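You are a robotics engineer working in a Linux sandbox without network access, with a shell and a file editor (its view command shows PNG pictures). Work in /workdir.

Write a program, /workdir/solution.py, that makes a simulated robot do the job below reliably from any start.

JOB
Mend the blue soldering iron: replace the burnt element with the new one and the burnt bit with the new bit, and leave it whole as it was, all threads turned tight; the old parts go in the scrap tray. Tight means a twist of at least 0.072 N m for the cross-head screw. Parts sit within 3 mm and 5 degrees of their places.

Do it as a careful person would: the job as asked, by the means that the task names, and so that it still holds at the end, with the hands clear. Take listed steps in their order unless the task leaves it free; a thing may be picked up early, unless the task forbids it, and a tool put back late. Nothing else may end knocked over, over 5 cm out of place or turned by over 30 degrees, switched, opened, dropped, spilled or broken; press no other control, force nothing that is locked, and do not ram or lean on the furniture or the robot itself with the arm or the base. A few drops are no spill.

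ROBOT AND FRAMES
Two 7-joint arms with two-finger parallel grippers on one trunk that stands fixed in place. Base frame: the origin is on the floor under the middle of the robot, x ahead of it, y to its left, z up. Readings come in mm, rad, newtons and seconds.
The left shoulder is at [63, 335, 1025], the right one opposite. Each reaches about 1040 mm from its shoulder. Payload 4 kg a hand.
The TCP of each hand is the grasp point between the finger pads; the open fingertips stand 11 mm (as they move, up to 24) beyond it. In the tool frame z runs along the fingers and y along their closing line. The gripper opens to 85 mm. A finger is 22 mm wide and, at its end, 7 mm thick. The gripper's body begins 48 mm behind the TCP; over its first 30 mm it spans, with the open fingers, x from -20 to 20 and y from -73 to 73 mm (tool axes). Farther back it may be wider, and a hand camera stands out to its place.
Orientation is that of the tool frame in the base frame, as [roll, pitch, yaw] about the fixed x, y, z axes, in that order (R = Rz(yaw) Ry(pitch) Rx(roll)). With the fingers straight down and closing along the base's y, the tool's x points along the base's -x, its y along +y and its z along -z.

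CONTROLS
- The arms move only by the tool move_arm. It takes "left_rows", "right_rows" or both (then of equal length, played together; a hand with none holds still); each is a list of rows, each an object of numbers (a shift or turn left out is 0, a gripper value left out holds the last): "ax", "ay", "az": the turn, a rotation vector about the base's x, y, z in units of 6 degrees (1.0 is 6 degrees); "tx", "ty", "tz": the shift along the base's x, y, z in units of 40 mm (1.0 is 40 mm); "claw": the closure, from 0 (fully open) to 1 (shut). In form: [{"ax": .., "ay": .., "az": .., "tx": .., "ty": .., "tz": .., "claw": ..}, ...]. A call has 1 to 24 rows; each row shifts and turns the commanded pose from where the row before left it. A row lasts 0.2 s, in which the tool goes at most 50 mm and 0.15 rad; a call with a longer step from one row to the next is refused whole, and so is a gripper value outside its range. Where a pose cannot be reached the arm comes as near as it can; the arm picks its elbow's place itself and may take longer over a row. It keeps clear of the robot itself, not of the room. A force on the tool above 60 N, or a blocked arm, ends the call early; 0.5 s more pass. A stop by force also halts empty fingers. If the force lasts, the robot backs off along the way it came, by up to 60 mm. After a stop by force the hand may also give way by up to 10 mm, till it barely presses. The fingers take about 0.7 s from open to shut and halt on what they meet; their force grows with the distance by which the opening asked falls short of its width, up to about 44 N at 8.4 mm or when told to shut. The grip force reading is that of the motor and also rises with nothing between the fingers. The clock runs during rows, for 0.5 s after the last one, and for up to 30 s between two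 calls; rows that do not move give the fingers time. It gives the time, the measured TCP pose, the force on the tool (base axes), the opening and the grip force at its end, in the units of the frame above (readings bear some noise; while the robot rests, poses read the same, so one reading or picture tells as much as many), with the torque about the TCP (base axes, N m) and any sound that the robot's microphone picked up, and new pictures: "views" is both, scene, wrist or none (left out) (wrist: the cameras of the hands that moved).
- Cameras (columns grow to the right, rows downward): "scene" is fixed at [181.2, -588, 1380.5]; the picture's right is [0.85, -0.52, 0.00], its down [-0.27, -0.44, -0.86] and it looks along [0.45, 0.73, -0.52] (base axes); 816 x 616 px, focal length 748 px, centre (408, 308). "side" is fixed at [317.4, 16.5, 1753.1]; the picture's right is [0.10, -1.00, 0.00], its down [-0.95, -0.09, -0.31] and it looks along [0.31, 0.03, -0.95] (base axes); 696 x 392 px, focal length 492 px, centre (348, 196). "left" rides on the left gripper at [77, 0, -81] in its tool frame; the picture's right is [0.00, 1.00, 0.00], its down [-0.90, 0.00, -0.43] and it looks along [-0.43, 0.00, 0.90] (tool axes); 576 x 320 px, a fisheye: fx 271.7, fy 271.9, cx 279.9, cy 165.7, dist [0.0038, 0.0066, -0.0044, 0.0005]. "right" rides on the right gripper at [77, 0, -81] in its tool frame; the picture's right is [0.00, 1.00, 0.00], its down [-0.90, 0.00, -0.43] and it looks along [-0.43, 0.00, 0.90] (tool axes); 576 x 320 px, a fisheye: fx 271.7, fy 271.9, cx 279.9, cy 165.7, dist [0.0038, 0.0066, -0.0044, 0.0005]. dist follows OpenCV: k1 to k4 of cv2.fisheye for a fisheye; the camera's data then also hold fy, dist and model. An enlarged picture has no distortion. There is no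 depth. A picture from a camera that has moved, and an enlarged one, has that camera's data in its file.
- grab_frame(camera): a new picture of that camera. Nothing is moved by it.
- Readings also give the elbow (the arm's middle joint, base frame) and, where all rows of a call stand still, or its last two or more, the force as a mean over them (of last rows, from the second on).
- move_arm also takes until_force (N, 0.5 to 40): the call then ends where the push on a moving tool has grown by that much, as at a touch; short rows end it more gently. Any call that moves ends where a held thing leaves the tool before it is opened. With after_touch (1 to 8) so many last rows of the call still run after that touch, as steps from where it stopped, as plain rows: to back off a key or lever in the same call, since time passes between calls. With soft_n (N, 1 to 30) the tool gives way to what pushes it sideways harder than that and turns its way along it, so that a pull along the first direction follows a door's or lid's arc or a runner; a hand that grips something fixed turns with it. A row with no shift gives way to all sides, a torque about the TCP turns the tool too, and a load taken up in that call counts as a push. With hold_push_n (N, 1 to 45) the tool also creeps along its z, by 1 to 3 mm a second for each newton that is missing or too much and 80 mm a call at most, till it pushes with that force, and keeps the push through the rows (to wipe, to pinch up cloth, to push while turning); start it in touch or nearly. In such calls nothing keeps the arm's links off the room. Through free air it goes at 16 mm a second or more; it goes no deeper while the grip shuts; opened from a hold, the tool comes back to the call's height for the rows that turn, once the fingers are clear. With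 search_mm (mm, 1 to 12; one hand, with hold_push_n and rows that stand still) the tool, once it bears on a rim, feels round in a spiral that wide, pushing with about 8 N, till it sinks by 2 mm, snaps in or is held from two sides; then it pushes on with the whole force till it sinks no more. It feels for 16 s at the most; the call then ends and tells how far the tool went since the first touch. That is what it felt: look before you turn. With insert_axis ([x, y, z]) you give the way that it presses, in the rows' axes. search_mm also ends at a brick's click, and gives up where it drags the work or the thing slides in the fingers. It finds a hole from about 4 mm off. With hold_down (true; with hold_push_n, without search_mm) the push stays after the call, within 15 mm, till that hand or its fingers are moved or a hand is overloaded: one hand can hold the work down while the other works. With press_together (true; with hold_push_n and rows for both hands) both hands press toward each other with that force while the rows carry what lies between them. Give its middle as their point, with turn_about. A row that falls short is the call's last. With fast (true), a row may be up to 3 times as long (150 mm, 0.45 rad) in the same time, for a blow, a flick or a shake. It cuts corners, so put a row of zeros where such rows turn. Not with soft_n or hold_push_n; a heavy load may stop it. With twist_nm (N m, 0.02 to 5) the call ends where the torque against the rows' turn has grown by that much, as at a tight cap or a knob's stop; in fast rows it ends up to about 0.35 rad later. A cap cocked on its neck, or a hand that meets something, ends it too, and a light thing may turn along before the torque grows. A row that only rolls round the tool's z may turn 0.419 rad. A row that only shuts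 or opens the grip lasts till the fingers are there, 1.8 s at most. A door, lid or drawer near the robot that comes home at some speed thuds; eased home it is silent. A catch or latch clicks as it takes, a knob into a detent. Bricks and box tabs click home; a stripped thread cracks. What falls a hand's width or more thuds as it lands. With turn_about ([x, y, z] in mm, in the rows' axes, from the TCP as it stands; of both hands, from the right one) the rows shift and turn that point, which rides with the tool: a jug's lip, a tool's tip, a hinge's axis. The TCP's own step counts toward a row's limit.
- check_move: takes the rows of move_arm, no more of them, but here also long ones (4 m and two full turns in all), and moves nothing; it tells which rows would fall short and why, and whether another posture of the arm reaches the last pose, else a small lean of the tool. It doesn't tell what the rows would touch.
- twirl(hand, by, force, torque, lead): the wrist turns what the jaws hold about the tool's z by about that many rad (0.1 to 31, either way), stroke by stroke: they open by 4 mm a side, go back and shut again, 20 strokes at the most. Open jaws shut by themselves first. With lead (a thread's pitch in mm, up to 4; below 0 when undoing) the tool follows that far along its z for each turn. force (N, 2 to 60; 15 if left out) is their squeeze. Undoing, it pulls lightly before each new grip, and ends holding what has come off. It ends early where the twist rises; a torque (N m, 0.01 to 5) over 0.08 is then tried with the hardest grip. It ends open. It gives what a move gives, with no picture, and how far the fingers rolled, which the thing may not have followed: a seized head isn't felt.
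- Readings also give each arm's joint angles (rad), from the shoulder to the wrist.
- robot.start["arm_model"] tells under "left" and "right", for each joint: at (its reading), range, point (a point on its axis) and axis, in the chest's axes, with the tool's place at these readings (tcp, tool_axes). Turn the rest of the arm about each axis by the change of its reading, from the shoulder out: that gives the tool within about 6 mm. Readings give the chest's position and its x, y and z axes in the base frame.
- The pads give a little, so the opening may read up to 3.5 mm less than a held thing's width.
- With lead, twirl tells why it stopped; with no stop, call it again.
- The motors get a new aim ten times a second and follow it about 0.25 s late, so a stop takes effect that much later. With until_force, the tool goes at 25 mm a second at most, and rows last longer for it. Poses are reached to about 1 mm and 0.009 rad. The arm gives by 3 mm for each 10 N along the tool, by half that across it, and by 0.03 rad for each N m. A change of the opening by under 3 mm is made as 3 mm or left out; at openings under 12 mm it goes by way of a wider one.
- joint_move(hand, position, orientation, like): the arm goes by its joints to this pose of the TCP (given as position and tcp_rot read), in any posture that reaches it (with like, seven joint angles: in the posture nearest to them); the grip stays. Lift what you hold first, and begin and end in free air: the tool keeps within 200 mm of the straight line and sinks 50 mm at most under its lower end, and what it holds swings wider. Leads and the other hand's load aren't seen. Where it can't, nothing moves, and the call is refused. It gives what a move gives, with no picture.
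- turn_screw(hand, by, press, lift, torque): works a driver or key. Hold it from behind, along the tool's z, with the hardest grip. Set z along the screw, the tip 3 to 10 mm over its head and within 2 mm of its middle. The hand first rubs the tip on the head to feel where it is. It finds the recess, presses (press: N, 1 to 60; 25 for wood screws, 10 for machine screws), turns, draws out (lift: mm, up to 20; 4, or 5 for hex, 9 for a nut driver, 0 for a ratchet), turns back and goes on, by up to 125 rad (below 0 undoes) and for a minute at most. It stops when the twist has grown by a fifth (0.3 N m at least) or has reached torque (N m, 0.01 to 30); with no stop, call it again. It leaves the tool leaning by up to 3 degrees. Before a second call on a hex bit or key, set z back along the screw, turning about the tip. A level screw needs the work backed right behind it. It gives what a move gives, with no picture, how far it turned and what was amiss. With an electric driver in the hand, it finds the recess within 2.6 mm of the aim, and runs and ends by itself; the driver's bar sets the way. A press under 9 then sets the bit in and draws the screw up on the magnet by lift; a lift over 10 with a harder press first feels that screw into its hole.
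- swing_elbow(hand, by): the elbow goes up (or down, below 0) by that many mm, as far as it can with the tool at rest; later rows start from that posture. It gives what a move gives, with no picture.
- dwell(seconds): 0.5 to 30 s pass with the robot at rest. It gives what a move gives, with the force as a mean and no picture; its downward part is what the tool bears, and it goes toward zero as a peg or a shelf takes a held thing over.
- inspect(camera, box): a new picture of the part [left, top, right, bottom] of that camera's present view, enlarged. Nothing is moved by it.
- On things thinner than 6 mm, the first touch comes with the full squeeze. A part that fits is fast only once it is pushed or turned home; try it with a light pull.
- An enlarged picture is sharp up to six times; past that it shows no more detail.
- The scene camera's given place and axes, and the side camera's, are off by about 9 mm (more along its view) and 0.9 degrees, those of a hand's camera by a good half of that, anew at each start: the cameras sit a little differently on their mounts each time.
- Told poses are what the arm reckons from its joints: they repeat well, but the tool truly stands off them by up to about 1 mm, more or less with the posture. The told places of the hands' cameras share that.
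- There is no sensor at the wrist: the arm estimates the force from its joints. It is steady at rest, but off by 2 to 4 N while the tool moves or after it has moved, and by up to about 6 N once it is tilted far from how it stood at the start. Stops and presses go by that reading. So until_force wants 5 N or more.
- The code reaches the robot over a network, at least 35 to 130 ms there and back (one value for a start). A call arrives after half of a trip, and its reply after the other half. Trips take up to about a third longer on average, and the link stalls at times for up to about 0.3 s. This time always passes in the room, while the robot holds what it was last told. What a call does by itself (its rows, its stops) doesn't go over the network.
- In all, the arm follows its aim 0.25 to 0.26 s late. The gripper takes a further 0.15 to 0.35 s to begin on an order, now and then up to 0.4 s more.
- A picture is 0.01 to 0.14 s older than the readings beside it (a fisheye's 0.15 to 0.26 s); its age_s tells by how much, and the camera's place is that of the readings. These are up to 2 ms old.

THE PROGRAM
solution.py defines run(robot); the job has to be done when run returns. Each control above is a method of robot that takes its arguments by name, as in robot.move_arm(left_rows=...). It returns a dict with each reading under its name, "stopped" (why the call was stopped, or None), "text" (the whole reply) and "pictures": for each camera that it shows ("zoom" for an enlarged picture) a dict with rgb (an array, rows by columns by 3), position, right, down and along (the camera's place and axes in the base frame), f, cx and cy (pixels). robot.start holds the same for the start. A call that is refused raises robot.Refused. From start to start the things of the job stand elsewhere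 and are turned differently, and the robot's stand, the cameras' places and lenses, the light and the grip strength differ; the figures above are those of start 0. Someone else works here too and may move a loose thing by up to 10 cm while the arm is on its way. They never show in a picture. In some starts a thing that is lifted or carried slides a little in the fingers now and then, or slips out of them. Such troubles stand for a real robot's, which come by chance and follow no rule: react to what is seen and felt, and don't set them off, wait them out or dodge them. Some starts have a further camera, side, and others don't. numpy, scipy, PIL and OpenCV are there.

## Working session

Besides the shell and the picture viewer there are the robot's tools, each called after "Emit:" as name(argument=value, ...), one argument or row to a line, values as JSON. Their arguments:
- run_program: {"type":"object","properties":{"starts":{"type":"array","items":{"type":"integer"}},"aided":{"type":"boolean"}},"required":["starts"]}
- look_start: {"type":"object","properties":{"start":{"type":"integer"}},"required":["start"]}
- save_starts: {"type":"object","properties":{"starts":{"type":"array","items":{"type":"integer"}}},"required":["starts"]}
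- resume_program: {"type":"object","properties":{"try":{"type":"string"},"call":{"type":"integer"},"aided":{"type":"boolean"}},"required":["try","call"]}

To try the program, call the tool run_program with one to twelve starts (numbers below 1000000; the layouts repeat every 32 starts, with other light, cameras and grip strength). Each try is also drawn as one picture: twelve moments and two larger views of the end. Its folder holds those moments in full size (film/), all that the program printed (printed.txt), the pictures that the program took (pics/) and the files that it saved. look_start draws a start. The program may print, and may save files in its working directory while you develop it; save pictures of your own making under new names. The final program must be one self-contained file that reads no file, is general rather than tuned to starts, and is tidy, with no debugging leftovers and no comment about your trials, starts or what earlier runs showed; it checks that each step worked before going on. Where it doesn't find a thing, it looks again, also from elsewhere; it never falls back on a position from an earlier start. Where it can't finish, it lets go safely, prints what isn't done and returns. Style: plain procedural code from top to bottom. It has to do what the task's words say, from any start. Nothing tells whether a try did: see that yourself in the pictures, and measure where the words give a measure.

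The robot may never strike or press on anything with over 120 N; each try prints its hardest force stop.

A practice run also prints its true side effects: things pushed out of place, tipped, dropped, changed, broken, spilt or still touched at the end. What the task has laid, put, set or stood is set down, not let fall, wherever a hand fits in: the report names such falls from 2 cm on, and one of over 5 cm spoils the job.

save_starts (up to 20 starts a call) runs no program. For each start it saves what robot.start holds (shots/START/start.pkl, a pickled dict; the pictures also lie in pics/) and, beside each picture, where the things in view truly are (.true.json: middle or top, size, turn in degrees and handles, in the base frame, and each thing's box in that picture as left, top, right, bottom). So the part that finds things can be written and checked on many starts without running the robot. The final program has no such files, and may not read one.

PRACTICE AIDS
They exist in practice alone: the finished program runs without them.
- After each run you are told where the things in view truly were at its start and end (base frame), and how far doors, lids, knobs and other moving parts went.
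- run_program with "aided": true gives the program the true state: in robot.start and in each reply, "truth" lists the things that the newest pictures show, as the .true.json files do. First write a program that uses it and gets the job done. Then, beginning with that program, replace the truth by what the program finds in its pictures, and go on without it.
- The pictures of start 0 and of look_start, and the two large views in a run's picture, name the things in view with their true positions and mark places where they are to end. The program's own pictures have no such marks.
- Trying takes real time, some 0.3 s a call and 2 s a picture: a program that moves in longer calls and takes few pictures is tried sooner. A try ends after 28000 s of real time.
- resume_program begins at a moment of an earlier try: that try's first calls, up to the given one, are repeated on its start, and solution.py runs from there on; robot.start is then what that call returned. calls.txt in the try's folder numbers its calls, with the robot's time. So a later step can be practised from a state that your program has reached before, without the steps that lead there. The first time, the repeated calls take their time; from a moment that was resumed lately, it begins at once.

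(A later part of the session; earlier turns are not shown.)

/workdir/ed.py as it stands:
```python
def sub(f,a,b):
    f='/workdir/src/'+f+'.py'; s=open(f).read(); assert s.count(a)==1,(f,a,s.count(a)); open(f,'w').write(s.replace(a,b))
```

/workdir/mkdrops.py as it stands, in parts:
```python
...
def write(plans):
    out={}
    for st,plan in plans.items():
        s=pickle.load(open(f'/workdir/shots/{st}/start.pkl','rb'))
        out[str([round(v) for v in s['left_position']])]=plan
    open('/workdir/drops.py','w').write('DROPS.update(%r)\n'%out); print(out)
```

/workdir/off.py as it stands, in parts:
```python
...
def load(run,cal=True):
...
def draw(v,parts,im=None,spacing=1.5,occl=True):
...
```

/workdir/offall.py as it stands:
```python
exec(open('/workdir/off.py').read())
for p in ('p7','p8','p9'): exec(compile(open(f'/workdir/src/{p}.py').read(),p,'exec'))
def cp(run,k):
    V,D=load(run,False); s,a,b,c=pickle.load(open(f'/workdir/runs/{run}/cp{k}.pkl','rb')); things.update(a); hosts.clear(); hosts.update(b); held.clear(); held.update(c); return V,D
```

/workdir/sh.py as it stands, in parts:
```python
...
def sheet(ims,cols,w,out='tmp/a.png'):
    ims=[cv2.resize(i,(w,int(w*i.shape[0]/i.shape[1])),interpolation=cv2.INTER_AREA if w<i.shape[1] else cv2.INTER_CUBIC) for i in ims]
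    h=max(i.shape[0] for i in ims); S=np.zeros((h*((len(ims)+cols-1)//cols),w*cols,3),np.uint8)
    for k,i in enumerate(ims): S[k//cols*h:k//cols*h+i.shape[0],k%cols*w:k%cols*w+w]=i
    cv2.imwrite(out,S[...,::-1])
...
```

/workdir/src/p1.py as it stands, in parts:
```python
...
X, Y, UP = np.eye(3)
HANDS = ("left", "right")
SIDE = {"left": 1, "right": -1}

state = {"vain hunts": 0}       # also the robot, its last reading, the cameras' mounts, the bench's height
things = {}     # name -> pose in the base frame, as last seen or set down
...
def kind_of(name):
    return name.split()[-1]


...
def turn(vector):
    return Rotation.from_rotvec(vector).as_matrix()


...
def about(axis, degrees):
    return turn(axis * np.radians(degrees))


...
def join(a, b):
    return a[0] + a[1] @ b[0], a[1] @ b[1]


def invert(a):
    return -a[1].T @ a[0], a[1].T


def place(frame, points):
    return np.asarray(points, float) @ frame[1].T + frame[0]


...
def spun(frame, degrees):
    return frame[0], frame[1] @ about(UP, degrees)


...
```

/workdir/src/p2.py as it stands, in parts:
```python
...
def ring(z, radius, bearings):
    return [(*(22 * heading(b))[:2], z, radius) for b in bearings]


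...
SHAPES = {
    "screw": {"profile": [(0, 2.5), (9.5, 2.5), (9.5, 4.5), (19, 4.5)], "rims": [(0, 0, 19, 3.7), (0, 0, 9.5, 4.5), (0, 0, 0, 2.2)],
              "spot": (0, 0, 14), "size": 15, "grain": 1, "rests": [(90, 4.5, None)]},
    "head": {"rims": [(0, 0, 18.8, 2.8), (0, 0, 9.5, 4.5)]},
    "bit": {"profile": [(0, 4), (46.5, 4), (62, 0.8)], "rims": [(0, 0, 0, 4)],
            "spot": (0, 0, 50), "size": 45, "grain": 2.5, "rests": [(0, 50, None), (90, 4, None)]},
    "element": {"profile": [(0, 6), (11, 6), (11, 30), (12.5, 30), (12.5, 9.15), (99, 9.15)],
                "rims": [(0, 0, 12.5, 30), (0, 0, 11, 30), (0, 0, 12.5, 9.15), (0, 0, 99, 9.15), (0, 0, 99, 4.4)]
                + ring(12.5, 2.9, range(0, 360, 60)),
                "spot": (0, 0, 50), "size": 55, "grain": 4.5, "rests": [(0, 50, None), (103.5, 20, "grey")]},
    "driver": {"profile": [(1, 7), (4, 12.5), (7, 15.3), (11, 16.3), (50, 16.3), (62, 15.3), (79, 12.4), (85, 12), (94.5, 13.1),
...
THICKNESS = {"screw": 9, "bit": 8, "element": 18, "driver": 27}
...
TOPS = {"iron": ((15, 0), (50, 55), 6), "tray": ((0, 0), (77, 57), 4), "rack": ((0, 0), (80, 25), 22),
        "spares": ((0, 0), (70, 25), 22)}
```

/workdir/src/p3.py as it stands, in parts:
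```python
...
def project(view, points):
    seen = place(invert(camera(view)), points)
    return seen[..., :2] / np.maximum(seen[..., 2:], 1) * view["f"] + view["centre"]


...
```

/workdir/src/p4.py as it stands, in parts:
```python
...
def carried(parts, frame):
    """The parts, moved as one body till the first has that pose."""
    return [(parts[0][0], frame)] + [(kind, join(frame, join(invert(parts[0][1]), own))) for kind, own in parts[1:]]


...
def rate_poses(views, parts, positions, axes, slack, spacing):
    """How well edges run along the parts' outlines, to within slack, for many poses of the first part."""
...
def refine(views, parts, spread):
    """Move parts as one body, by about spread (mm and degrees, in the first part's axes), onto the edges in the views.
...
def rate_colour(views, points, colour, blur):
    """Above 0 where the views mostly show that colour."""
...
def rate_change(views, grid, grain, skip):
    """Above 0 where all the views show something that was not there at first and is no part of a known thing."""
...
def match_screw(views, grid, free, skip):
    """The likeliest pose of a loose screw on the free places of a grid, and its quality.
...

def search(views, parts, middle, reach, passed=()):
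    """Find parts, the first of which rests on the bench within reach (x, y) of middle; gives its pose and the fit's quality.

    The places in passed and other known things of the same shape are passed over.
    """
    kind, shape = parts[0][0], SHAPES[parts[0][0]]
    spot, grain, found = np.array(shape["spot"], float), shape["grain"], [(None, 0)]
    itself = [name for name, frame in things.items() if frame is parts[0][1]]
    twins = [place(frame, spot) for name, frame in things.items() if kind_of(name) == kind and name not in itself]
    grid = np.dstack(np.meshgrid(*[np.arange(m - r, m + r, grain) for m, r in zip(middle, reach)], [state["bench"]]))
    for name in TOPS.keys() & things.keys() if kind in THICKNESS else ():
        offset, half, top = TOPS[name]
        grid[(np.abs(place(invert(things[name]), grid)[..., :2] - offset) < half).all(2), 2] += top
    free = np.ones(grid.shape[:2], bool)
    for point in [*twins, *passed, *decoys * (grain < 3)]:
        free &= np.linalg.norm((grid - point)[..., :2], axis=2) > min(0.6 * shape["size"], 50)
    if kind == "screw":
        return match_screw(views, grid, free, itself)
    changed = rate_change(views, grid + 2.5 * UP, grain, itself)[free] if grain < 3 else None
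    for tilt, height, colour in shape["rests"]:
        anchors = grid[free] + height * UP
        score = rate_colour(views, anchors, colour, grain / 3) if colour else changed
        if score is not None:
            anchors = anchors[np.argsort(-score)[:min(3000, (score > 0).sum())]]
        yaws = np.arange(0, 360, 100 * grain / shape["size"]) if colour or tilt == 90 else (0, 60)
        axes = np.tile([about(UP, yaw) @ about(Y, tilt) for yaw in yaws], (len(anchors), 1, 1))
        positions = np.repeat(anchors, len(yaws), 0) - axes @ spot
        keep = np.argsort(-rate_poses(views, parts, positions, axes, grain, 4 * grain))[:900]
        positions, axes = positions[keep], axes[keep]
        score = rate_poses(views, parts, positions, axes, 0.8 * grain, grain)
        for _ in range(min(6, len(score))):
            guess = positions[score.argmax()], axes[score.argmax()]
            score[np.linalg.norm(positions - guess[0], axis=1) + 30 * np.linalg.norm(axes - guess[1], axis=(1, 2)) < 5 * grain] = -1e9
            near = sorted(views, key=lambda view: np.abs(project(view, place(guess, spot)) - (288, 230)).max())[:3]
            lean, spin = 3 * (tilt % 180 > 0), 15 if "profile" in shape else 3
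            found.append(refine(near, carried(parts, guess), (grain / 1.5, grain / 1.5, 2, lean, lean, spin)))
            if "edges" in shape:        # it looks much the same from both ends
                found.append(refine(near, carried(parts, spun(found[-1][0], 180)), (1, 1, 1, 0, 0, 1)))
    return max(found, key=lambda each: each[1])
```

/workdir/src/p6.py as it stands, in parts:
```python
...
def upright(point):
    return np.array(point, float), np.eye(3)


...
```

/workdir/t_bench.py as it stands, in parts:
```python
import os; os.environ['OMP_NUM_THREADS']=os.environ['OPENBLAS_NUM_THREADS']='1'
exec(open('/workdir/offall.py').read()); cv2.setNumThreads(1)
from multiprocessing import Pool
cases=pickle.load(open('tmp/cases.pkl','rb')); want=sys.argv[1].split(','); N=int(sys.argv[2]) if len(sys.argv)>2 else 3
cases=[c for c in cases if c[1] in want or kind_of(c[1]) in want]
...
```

View /workdir/tmp/a.png

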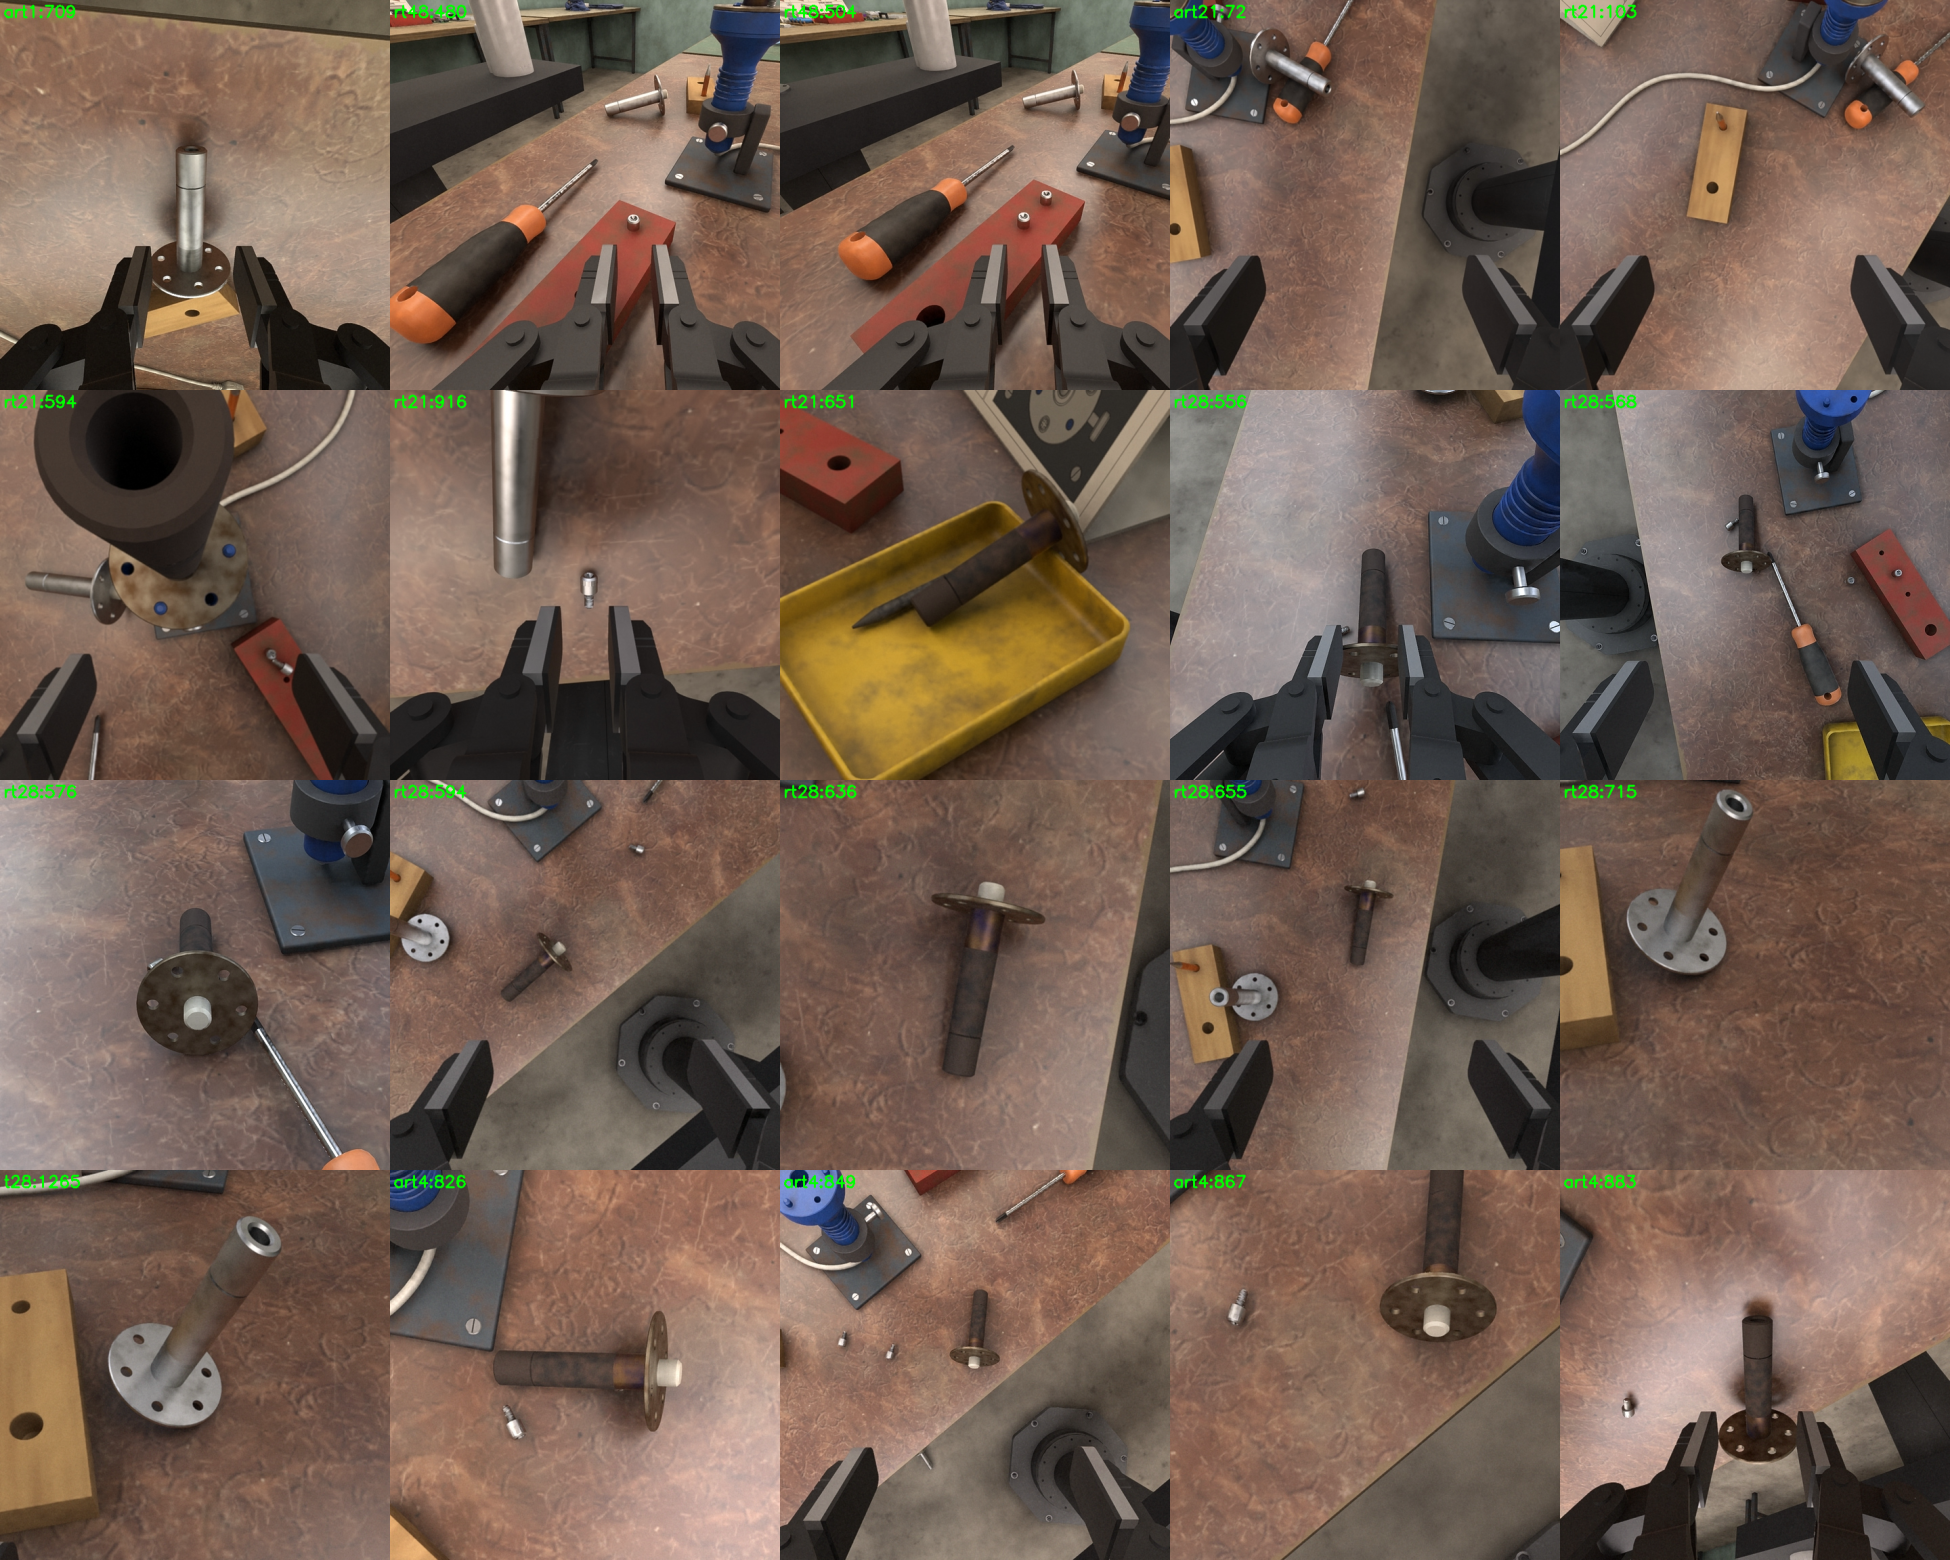

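```bash
cd /workdir && cp -r src src_031 && python - <<'E'
from ed import sub
sub('p2','''"rims": [(0, 0, 12.5, 30), (0, 0, 11, 30), (0, 0, 12.5, 9.15), (0, 0, 99, 9.15), (0, 0, 99, 4.4)]''','''"rims": [(0, 0, 0, 5.7), (0, 0, 11, 30), (0, 0, 12.5, 30), (0, 0, 12.5, 9.15), (0, 0, 99, 9.15), (0, 0, 99, 4.4)]''')
sub('p2','''"rests": [(0, 50, None), (103.5, 20, "grey")]},''','''"rests": [(0, 50, None), (24, 48, None), (85, 34, None), (103.5, 20, None)]},''')
s=open('src/p4.py').read()
a=s.index('def search(views')
s=s[:a]+'''def search(views, parts, middle, reach, passed=()):
    """Find parts, the first of which rests on the bench within reach (x, y) of middle; gives its pose and the fit's quality.

    The places in passed and other known things of the same shape are passed over.
    """
    kind, shape = parts[0][0], SHAPES[parts[0][0]]
    spot, grain, found = np.array(shape["spot"], float), shape["grain"], [(None, 0)]
    itself = [name for name, frame in things.items() if frame is parts[0][1]]
    twins = [place(frame, spot) for name, frame in things.items() if kind_of(name) == kind and name not in itself]
    grid = np.dstack(np.meshgrid(*[np.arange(m - r, m + r, grain) for m, r in zip(middle, reach)], [state["bench"]]))
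    for name in TOPS.keys() & things.keys() if kind in THICKNESS else ():
        offset, half, top = TOPS[name]
        grid[(np.abs(place(invert(things[name]), grid)[..., :2] - offset) < half).all(2), 2] += top
    free = grid[..., 0] > BENCH_EDGE
    for point in [*twins, *passed, *decoys * (grain < 3)]:
        free &= np.linalg.norm((grid - point)[..., :2], axis=2) > min(0.6 * shape["size"], 50)
    if kind == "screw":
        return match_screw(views, grid, free, itself)
    changed = cv2.dilate(rate_change(views, grid + 2.5 * UP, grain, itself), np.ones((5, 5)))[free] if grain < 3 else None
    for tilt, height, colour in shape["rests"]:
        anchors = grid[free] + height * UP
        score = rate_colour(views, anchors, colour, grain / 3) if colour else changed
        if score is not None:
            anchors = anchors[np.argsort(-score)[:min(3000, (score > 0).sum())]]
        notch = 100 * grain / shape["size"]
        yaws = np.arange(0, 360, notch / (np.sin(np.radians(tilt)) or 1)) if colour or tilt else (0, 60)
        axes = np.tile([about(UP, yaw) @ about(Y, tilt) for yaw in yaws], (len(anchors), 1, 1))
        positions = np.repeat(anchors, len(yaws), 0) - axes @ spot
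        keep = np.argsort(-rate_poses(views, parts, positions, axes, grain, 4 * grain))[:2000]
        positions, axes = positions[keep], axes[keep]
        score = rate_poses(views, parts, positions, axes, 0.8 * grain, grain)
        for _ in range(min(6, len(score))):
            guess = positions[score.argmax()], axes[score.argmax()]
            score[np.linalg.norm(positions - guess[0], axis=1) + 30 * np.linalg.norm(axes - guess[1], axis=(1, 2)) < 5 * grain] = -1e9
            near = sorted(views, key=lambda view: np.abs(project(view, place(guess, spot)) - (288, 230)).max())[:3]
            if tilt:
                body = [("pivot", (place(guess, spot), guess[1])), *carried(parts, guess)]
                frame, quality = refine(near, body, (2, grain / 1.5, 5, notch / 2, 4, 0))
                found.append((carried(body, frame)[1][1], quality))
            else:
                found.append(refine(near, carried(parts, guess), (grain / 1.5, grain / 1.5, 2, 0, 0, 15 if "profile" in shape else 3)))
            if "edges" in shape:        # it looks much the same from both ends
                found.append(refine(near, carried(parts, spun(found[-1][0], 180)), (1, 1, 1, 0, 0, 1)))
    return max(found, key=lambda each: each[1])
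'''
open('src/p4.py','w').write(s)
sub('p1','SIDE = {"left": 1, "right": -1}\n','SIDE = {"left": 1, "right": -1}\nBENCH_EDGE = 400        # x of the front edge\n')
E
time python t_bench.py bit 4; time python t_bench.py element 4
```

```text
90 old bit [ 665 -165  748] 90:  54 0.89(2)
90 old bit [ 667 -165  748] 90:  69 X0.69(6)  75 X0.88(4)
90 old bit [ 530 -163  748] 90:  93 X0.81(4)
90 old bit [561 -67 748] 90:  567 0.88(0)
90 old bit [ 594 -155  748] 90:  1068 0.87(2)
011 old bit [ 609 -402  748] 90:  70 0.89(1)  715 0.70(0)  742 0.81(0)  749 0.81(0)
038 old bit [ 771 -248  748] 90:  53 0.90(1)  514 X0.51(125)  575 0.92(1)  672 X0.50(145)
121 old bit [ 719 -327  748] 90:  52 0.92(0)  118 0.87(1)
121 old bit [ 720 -322  748] 90:  639 X0.55(163)  653 0.77(1)  812 0.81(0)  1165 0.90(0)
121 new bit [540  23 771] 0:  1211 0.81(1)  1213 0.87(1)  1215 0.88(1)  1220 0.77(1)
128 old bit [587 -79 744] 90:  50 0.87(1)  52 0.82(2)  54 0.83(1)  60 0.91(1)
128 old bit [ 655 -409  748] 90:  74 0.90(1)  741 0.65(1)  838 0.85(1)  1507 0.78(1)
128 new bit [619 110 771] 0:  1141 0.73(1)  1143 0.65(1)  1145 0.86(1)  1150 0.78(0)
14 old bit [606  25 771] 0:  55 0.86(1)  57 0.82(0)  59 0.90(1)  65 0.84(1)
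14 old bit [ 745 -329  748] 90:  85 0.90(1)  556 0.90(2)  976 0.89(2)
14 new bit [637 208 744] 90:  1112 0.82(1)  1120 X0.49(10)  1137 X0.52(12)  1147 X0.43(116)
19 new bit [476  55 771] 0:  1808 0.53(3)  1809 0.72(2)  1811 0.88(3)
good 41.0 of 50 good>0.5 41 bad>0.45 8 time 0.7972098112106323
80 old element [ 660 -177  764] 103:  589 0.62(1)
81 old element [ 585 -217  764] 104:  704 0.71(2)  742 0.70(4)  795 0.64(3)
81 new element [452 423 760] 103:  709 X0.64(92)
82 old element [ 698 -372  764] 104:  585 0.64(3)  617 0.61(7)
85 old element [ 712 -391  764] 104:  571 0.69(2)  608 X0.53(158)
917 old element [ 694 -364  764] 104:  664 X0.59(42)  702 0.64(3)
927 old element [ 653 -248  764] 104:  513 0.64(2)
96 old element [ 776 -265  764] 104:  529 X0.58(23)
030 old element [ 698 -295  764] 104:  727 X0.58(52)
038 old element [ 783 -292  764] 103:  575 0.67(1)  616 X0.51(88)  672 0.59(3)
048 new element [433 223 760] 103:  37 X0.40(156)  480 X0.56(115)  504 0.57(6)  593 X0.55(127)
048 old element [ 635 -304  764] 104:  554 0.71(3)  560 X0.67(140)  566 X0.65(69)  571 X0.47(143)
048 old element [ 641 -300  764] 103:  586 X0.58(18)
121 new element [546 -33 778] 77:  72 X0.49(38)  92 X0.49(144)  103 0.42(4)  133 X0.63(104)
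121 new element [526 -21 760] 104:  594 X0.46(140)  916 X0.48(31)  1121 X0.57(40)  1305 X0.53(126)
121 old element [ 770 -337  766] 106:  639 X0.52(49)  651 X0.58(136)  812 X0.51(87)  816 0.58(4)
128 old element [543 -20 760] 104:  548 0.79(0)  550 0.69(1)  552 0.69(0)  556 X0.58(90)
128 old element [533 -54 760] 104:  568 X0.51(102)  572 X0.51(102)  576 X0.62(31)  580 X0.61(89)
128 old element [479 169 760] 104:  594 X0.55(61)  618 X0.50(140)  636 X0.49(45)  642 0.65(1)
128 old element [480 134 760] 104:  655 X0.50(33)  662 X0.43(26)  666 0.56(2)  672 X0.63(110)
128 old element [ 663 -366  764] 104:  688 X0.58(34)  797 X0.59(106)  840 X0.61(36)  1507 0.66(3)
128 new element [578 246 787] 24:  705 0.75(1)  715 X0.73(94)  725 0.78(1)  821 0.66(1)
128 new element [578 245 787] 24:  1261 0.71(0)  1265 X0.63(188)  1273 X0.61(102)  1410 0.76(0)
14 old element [583 130 760] 104:  826 X0.63(59)  828 X0.55(33)  833 X0.55(44)
14 old element [516  23 760] 104:  849 0.79(1)  867 0.73(1)  873 0.57(1)  883 X0.61(111)
good 29.0 of 73 good>0.5 28 bad>0.45 42 time 3.872280868765426
real	0m23.905s
user	0m42.838s
sys	0m1.109s

real	2m52.885s
user	4m39.388s
sys	0m7.683s
```

```bash
cd /workdir && cat > t_b1.py <<'E'
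import os; os.environ['OMP_NUM_THREADS']=os.environ['OPENBLAS_NUM_THREADS']='1'
exec(open('/workdir/offall.py').read()); cv2.setNumThreads(1)
from multiprocessing import Pool
cases=pickle.load(open('tmp/cases.pkl','rb')); kind=sys.argv[1]
def job(a):
    run,n=a.split(':'); n=int(n); V,D=load(run,False); v={v['n']:v for v in V}[n]
    r,name,c,tilt,ns=[k for k in cases if k[0]==run and kind_of(k[1])==kind and n in k[4]][0]
    things.clear(); things.update(v['things']); things.pop(name,0)
    for k in list(things):
        if kind_of(k)==kind_of(name) and np.linalg.norm(things[k][0][:2]-c[:2])<70: del things[k]
    f,q=search([v],[(kind,upright(c))],c[:2]+(13,-21),(130,130))
    return cv2.putText(draw(v,[(kind,f)],spacing=2),'%s %.2f'%(a[-8:],q),(5,25),0,.8,(0,255,0),2)
with Pool(2) as P: sheet(P.map(job,sys.argv[2:],1),4,480,'tmp/a.png')
E
python t_b1.py element 028_start1:709 030_start48:593 031_start21:651 031_start28:556 031_start28:568 031_start28:576 031_start28:594 031_start28:636 031_start28:655 031_start28:715 031_start4:826 031_start4:883
```

```text
(no output)
```

View /workdir/tmp/a.png

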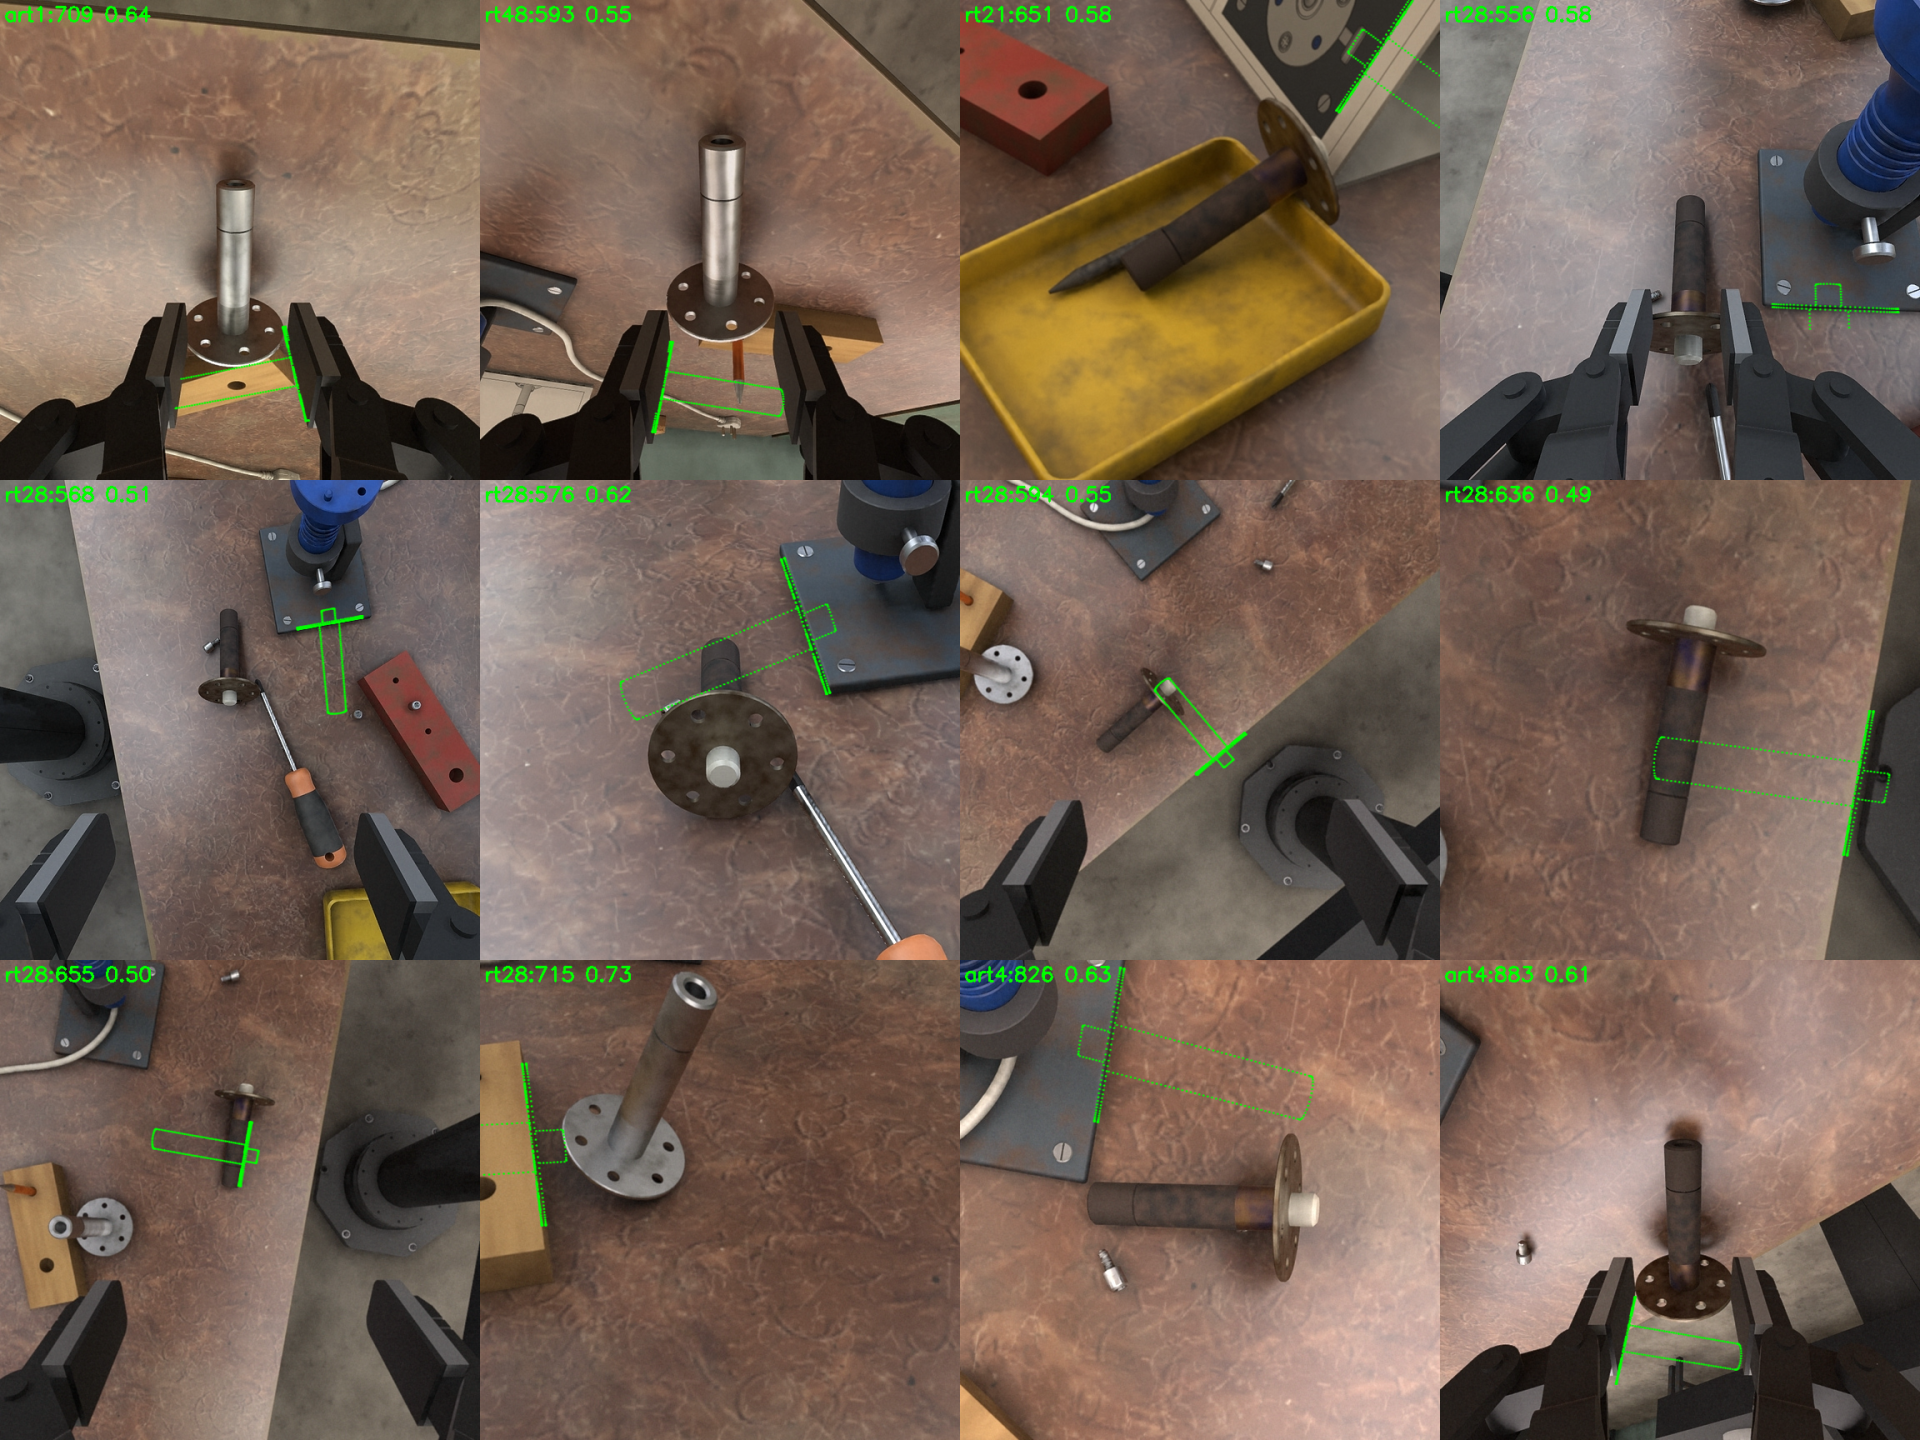

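```bash
cd /workdir && cat t_pr.py | head -40; python - <<'E'
from ed import sub
sub('p2','''"rims": [(0, 0, 0, 5.7), (0, 0, 11, 30), (0, 0, 12.5, 30), (0, 0, 12.5, 9.15), (0, 0, 99, 9.15), (0, 0, 99, 4.4)]
                + ring(12.5, 2.9, range(0, 360, 60)),''','''"rims": [(0, 0, 0, 5.7), (0, 0, 12.5, 30), (0, 0, 99, 9.15)],
                "details": [(0, 0, 11, 30), (0, 0, 12.5, 9.15), (0, 0, 99, 4.4)] + ring(12.5, 2.9, range(0, 360, 60)),''')
sub('p4','''shape.get("rims", ()):''','''shape.get("rims", []) + shape.get("details", []) * (spacing < 4):''')
sub('p4','rates, offsets, weights, scales = [], [], [], []','rates, offsets, weights, scales, shares = [], [], [], [], []')
sub('p4','''            scales.append(np.maximum(0.2, 0.8 / zoom))
''','''            scales.append(np.maximum(0.2, 0.8 / zoom))
            shares.append(1 / (np.linalg.norm(pixels[:, None] - pixels, axis=2) < 0.8 * zoom).sum(1))      # lines that overlap count once
''')
sub('p4','''        rates, offsets, weights, scales = np.vstack(rates), np.hstack(offsets), np.hstack(weights), np.hstack(scales)
''','''        rates, offsets, weights, scales, shares = map(np.concatenate, (rates, offsets, weights, scales, shares))
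''')
sub('p4','''    agree = weights @ (np.abs(offsets - rates @ step) < 1.5 * scales)
    return join(origin, (move[:3], turn(move[3:]))), agree / max(len(weights) + 10, 0.25 * len(shown))''','''    agree = (shares * weights) @ (np.abs(offsets - rates @ step) < 1.5 * scales)
    return join(origin, (move[:3], turn(move[3:]))), agree / max(shares.sum() + 10, 0.25 * len(shown))''')
E
time python t_bench.py element 4
```

```text
exec(open('/workdir/offall.py').read())
out=[]
for run in ('028_start0','028_start1','028_start2','028_start5','029_start17','029_start27','029_start6','030_start11','030_start30','030_start38','030_start48'):
    V,D=load(run,False); F=pickle.load(open(f'runs/{run}/F.pkl','rb')); N={v['n']:v for v in V}
    for k,(ns,tools,parts,spread,(fr,q),th,he) in enumerate(F):
        if len(parts)==1 and parts[0][0]=='screw' and spread[:3]==(0.4,0.4,1.5):
            v=N[ns[0]]; f=parts[0][1]; mid=place(f,(0,0,9.5))
            T=v['true'].get('cross-head screw',[]); d=min([np.linalg.norm(np.array(t['centre'])-mid) for t in T]+[99])
            top=place(f,[(*(3.2*heading(b))[:2],18.7) for b in range(0,360,30)])
            g=rate_colour([v],top,'grey',0.5)
            rgb=sample(blurred(v,2),project(v,top)); lr=np.log((rgb[:,0]+5)/(rgb[:,1]+5)).mean()
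            things.clear(); things.update(th); held.clear()
            q2=refine([v],parts,(0.8,0.8,1.5,0.7,0.7,0))[1]
            out.append(('rack' if mid[2]<800 else 'iron',d<4,q,q2,lr,run,k))
for w in ('rack','iron'):
    for p in (True,False):
        a=np.array([o[2:5] for o in out if o[0]==w and o[1]==p])
        if len(a): print(w,p,len(a),'q',np.sort(a[:,0])[[0,1,2,len(a)//2,-2,-1]] if len(a)>3 else a[:,0],'q2',np.sort(a[:,1])[[0,1,2,len(a)//2,-2,-1]] if len(a)>3 else a[:,1],'red',np.sort(a[:,2])[[0,1,len(a)//2,-2,-1]] if len(a)>3 else a[:,2])
print([(o[5],o[6],round(o[2],2)) for o in out if not o[1]])multiprocessing.pool.RemoteTraceback: 
"""
Traceback (most recent call last):
  File "/workdir/t_bench.py", line 17, in job
    f,q=search([v],[(kind_of(name),upright(c))],c[:2]+(13,-21),(130,130))
        ~~~~~~^^^^^^^^^^^^^^^^^^^^^^^^^^^^^^^^^^^^^^^^^^^^^^^^^^^^^^^^^^^
  File "p4", line 305, in search
  File "p4", line 181, in refine
  File "p4", line 165, in rate_poses
  File "p4", line 28, in outline
  File "p4", line 10, in sample_shape
    for r,name,c,tilt,ns in cases:
    
TypeError: can't multiply sequence by non-int of type 'numpy.bool'
"""

The above exception was the direct cause of the following exception:

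Traceback (most recent call last):
  File "/workdir/t_bench.py", line 23, in <module>
    with Pool(2) as P: R=sum(P.map(job,sorted({c[0] for c in cases}),1),[])
                             ~~~~~^^^^^^^^^^^^^^^^^^^^^^^^^^^^^^^^^^^^^
TypeError: can't multiply sequence by non-int of type 'numpy.bool'

real	0m10.156s
user	0m17.403s
sys	0m1.994s
```

```bash
cd /workdir && python - <<'E'
from ed import sub
sub('p4','''shape.get("rims", []) + shape.get("details", []) * (spacing < 4):''','''shape.get("rims", []) + (shape.get("details", []) if spacing < 4 else []):''')
E
time python t_bench.py element 4
```

```text
80 old element [ 660 -177  764] 103:  589 0.50(5)
81 old element [ 585 -217  764] 104:  704 0.70(2)  742 0.73(4)  795 0.69(3)
81 new element [452 423 760] 103:  709 0.56(3)
82 old element [ 698 -372  764] 104:  585 0.65(3)  617 0.71(8)
85 old element [ 712 -391  764] 104:  571 0.69(2)  608 X0.55(141)
917 old element [ 694 -364  764] 104:  664 0.65(3)  702 0.69(3)
927 old element [ 653 -248  764] 104:  513 0.63(2)
96 old element [ 776 -265  764] 104:  529 0.67(3)
030 old element [ 698 -295  764] 104:  727 0.60(3)
038 old element [ 783 -292  764] 103:  575 0.71(1)  616 0.64(2)  672 0.64(3)
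048 new element [433 223 760] 103:  37 X0.41(22)  480 0.58(6)  504 0.59(5)  593 0.60(4)
048 old element [ 635 -304  764] 104:  554 0.70(3)  560 0.71(3)  566 0.69(3)  571 0.68(3)
048 old element [ 641 -300  764] 103:  586 0.69(3)
121 new element [546 -33 778] 77:  72 0.55(2)  92 0.47(7)  103 0.49(3)  133 X0.43(25)
121 new element [526 -21 760] 104:  594 X0.32(45)  916 X0.27(108)  1121 0.40(7)  1305 0.53(2)
121 old element [ 770 -337  766] 106:  639 0.58(0)  651 0.61(4)  812 0.62(3)  816 0.61(4)
128 old element [543 -20 760] 104:  548 0.77(0)  550 0.67(1)  552 0.68(0)  556 0.68(0)
128 old element [533 -54 760] 104:  568 0.72(1)  572 0.56(1)  576 0.59(2)  580 X0.36(112)
128 old element [479 169 760] 104:  594 0.74(1)  618 0.54(3)  636 0.58(3)  642 0.60(0)
128 old element [480 134 760] 104:  655 X0.33(27)  662 0.65(1)  666 0.54(2)  672 0.53(2)
128 old element [ 663 -366  764] 104:  688 0.63(1)  797 0.67(2)  840 0.68(1)  1507 0.69(3)
128 new element [578 246 787] 24:  705 0.68(1)  715 0.65(1)  725 0.62(1)  821 0.65(1)
128 new element [578 245 787] 24:  1261 0.59(0)  1265 0.58(1)  1273 0.59(1)  1410 0.73(1)
14 old element [583 130 760] 104:  826 0.74(1)  828 0.68(1)  833 X0.45(13)
14 old element [516  23 760] 104:  849 0.80(1)  867 0.76(1)  873 0.61(2)  883 0.59(4)
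good 65.0 of 73 good>0.5 62 bad>0.45 1 time 3.542063833916024
real	2m39.073s
user	4m19.739s
sys	0m3.109s
```

```bash
cd /workdir && python t_b1.py element 030_start48:37 031_start28:580 031_start28:655 031_start4:833 028_start5:608 031_start21:133 031_start28:672 031_start28:666 && cp tmp/a.png tmp/b.png && python t_b1.py bit 031_start4:1116 031_start4:1120 031_start4:1126 031_start4:1137 031_start21:639 030_start38:514 029_start0:69 031_start9:1808 && python -c "
import cv2,numpy as np
cv2.imwrite('tmp/a.png',np.vstack([cv2.imread('tmp/b.png'),cv2.imread('tmp/a.png')]))"
```

```text
(no output)
```

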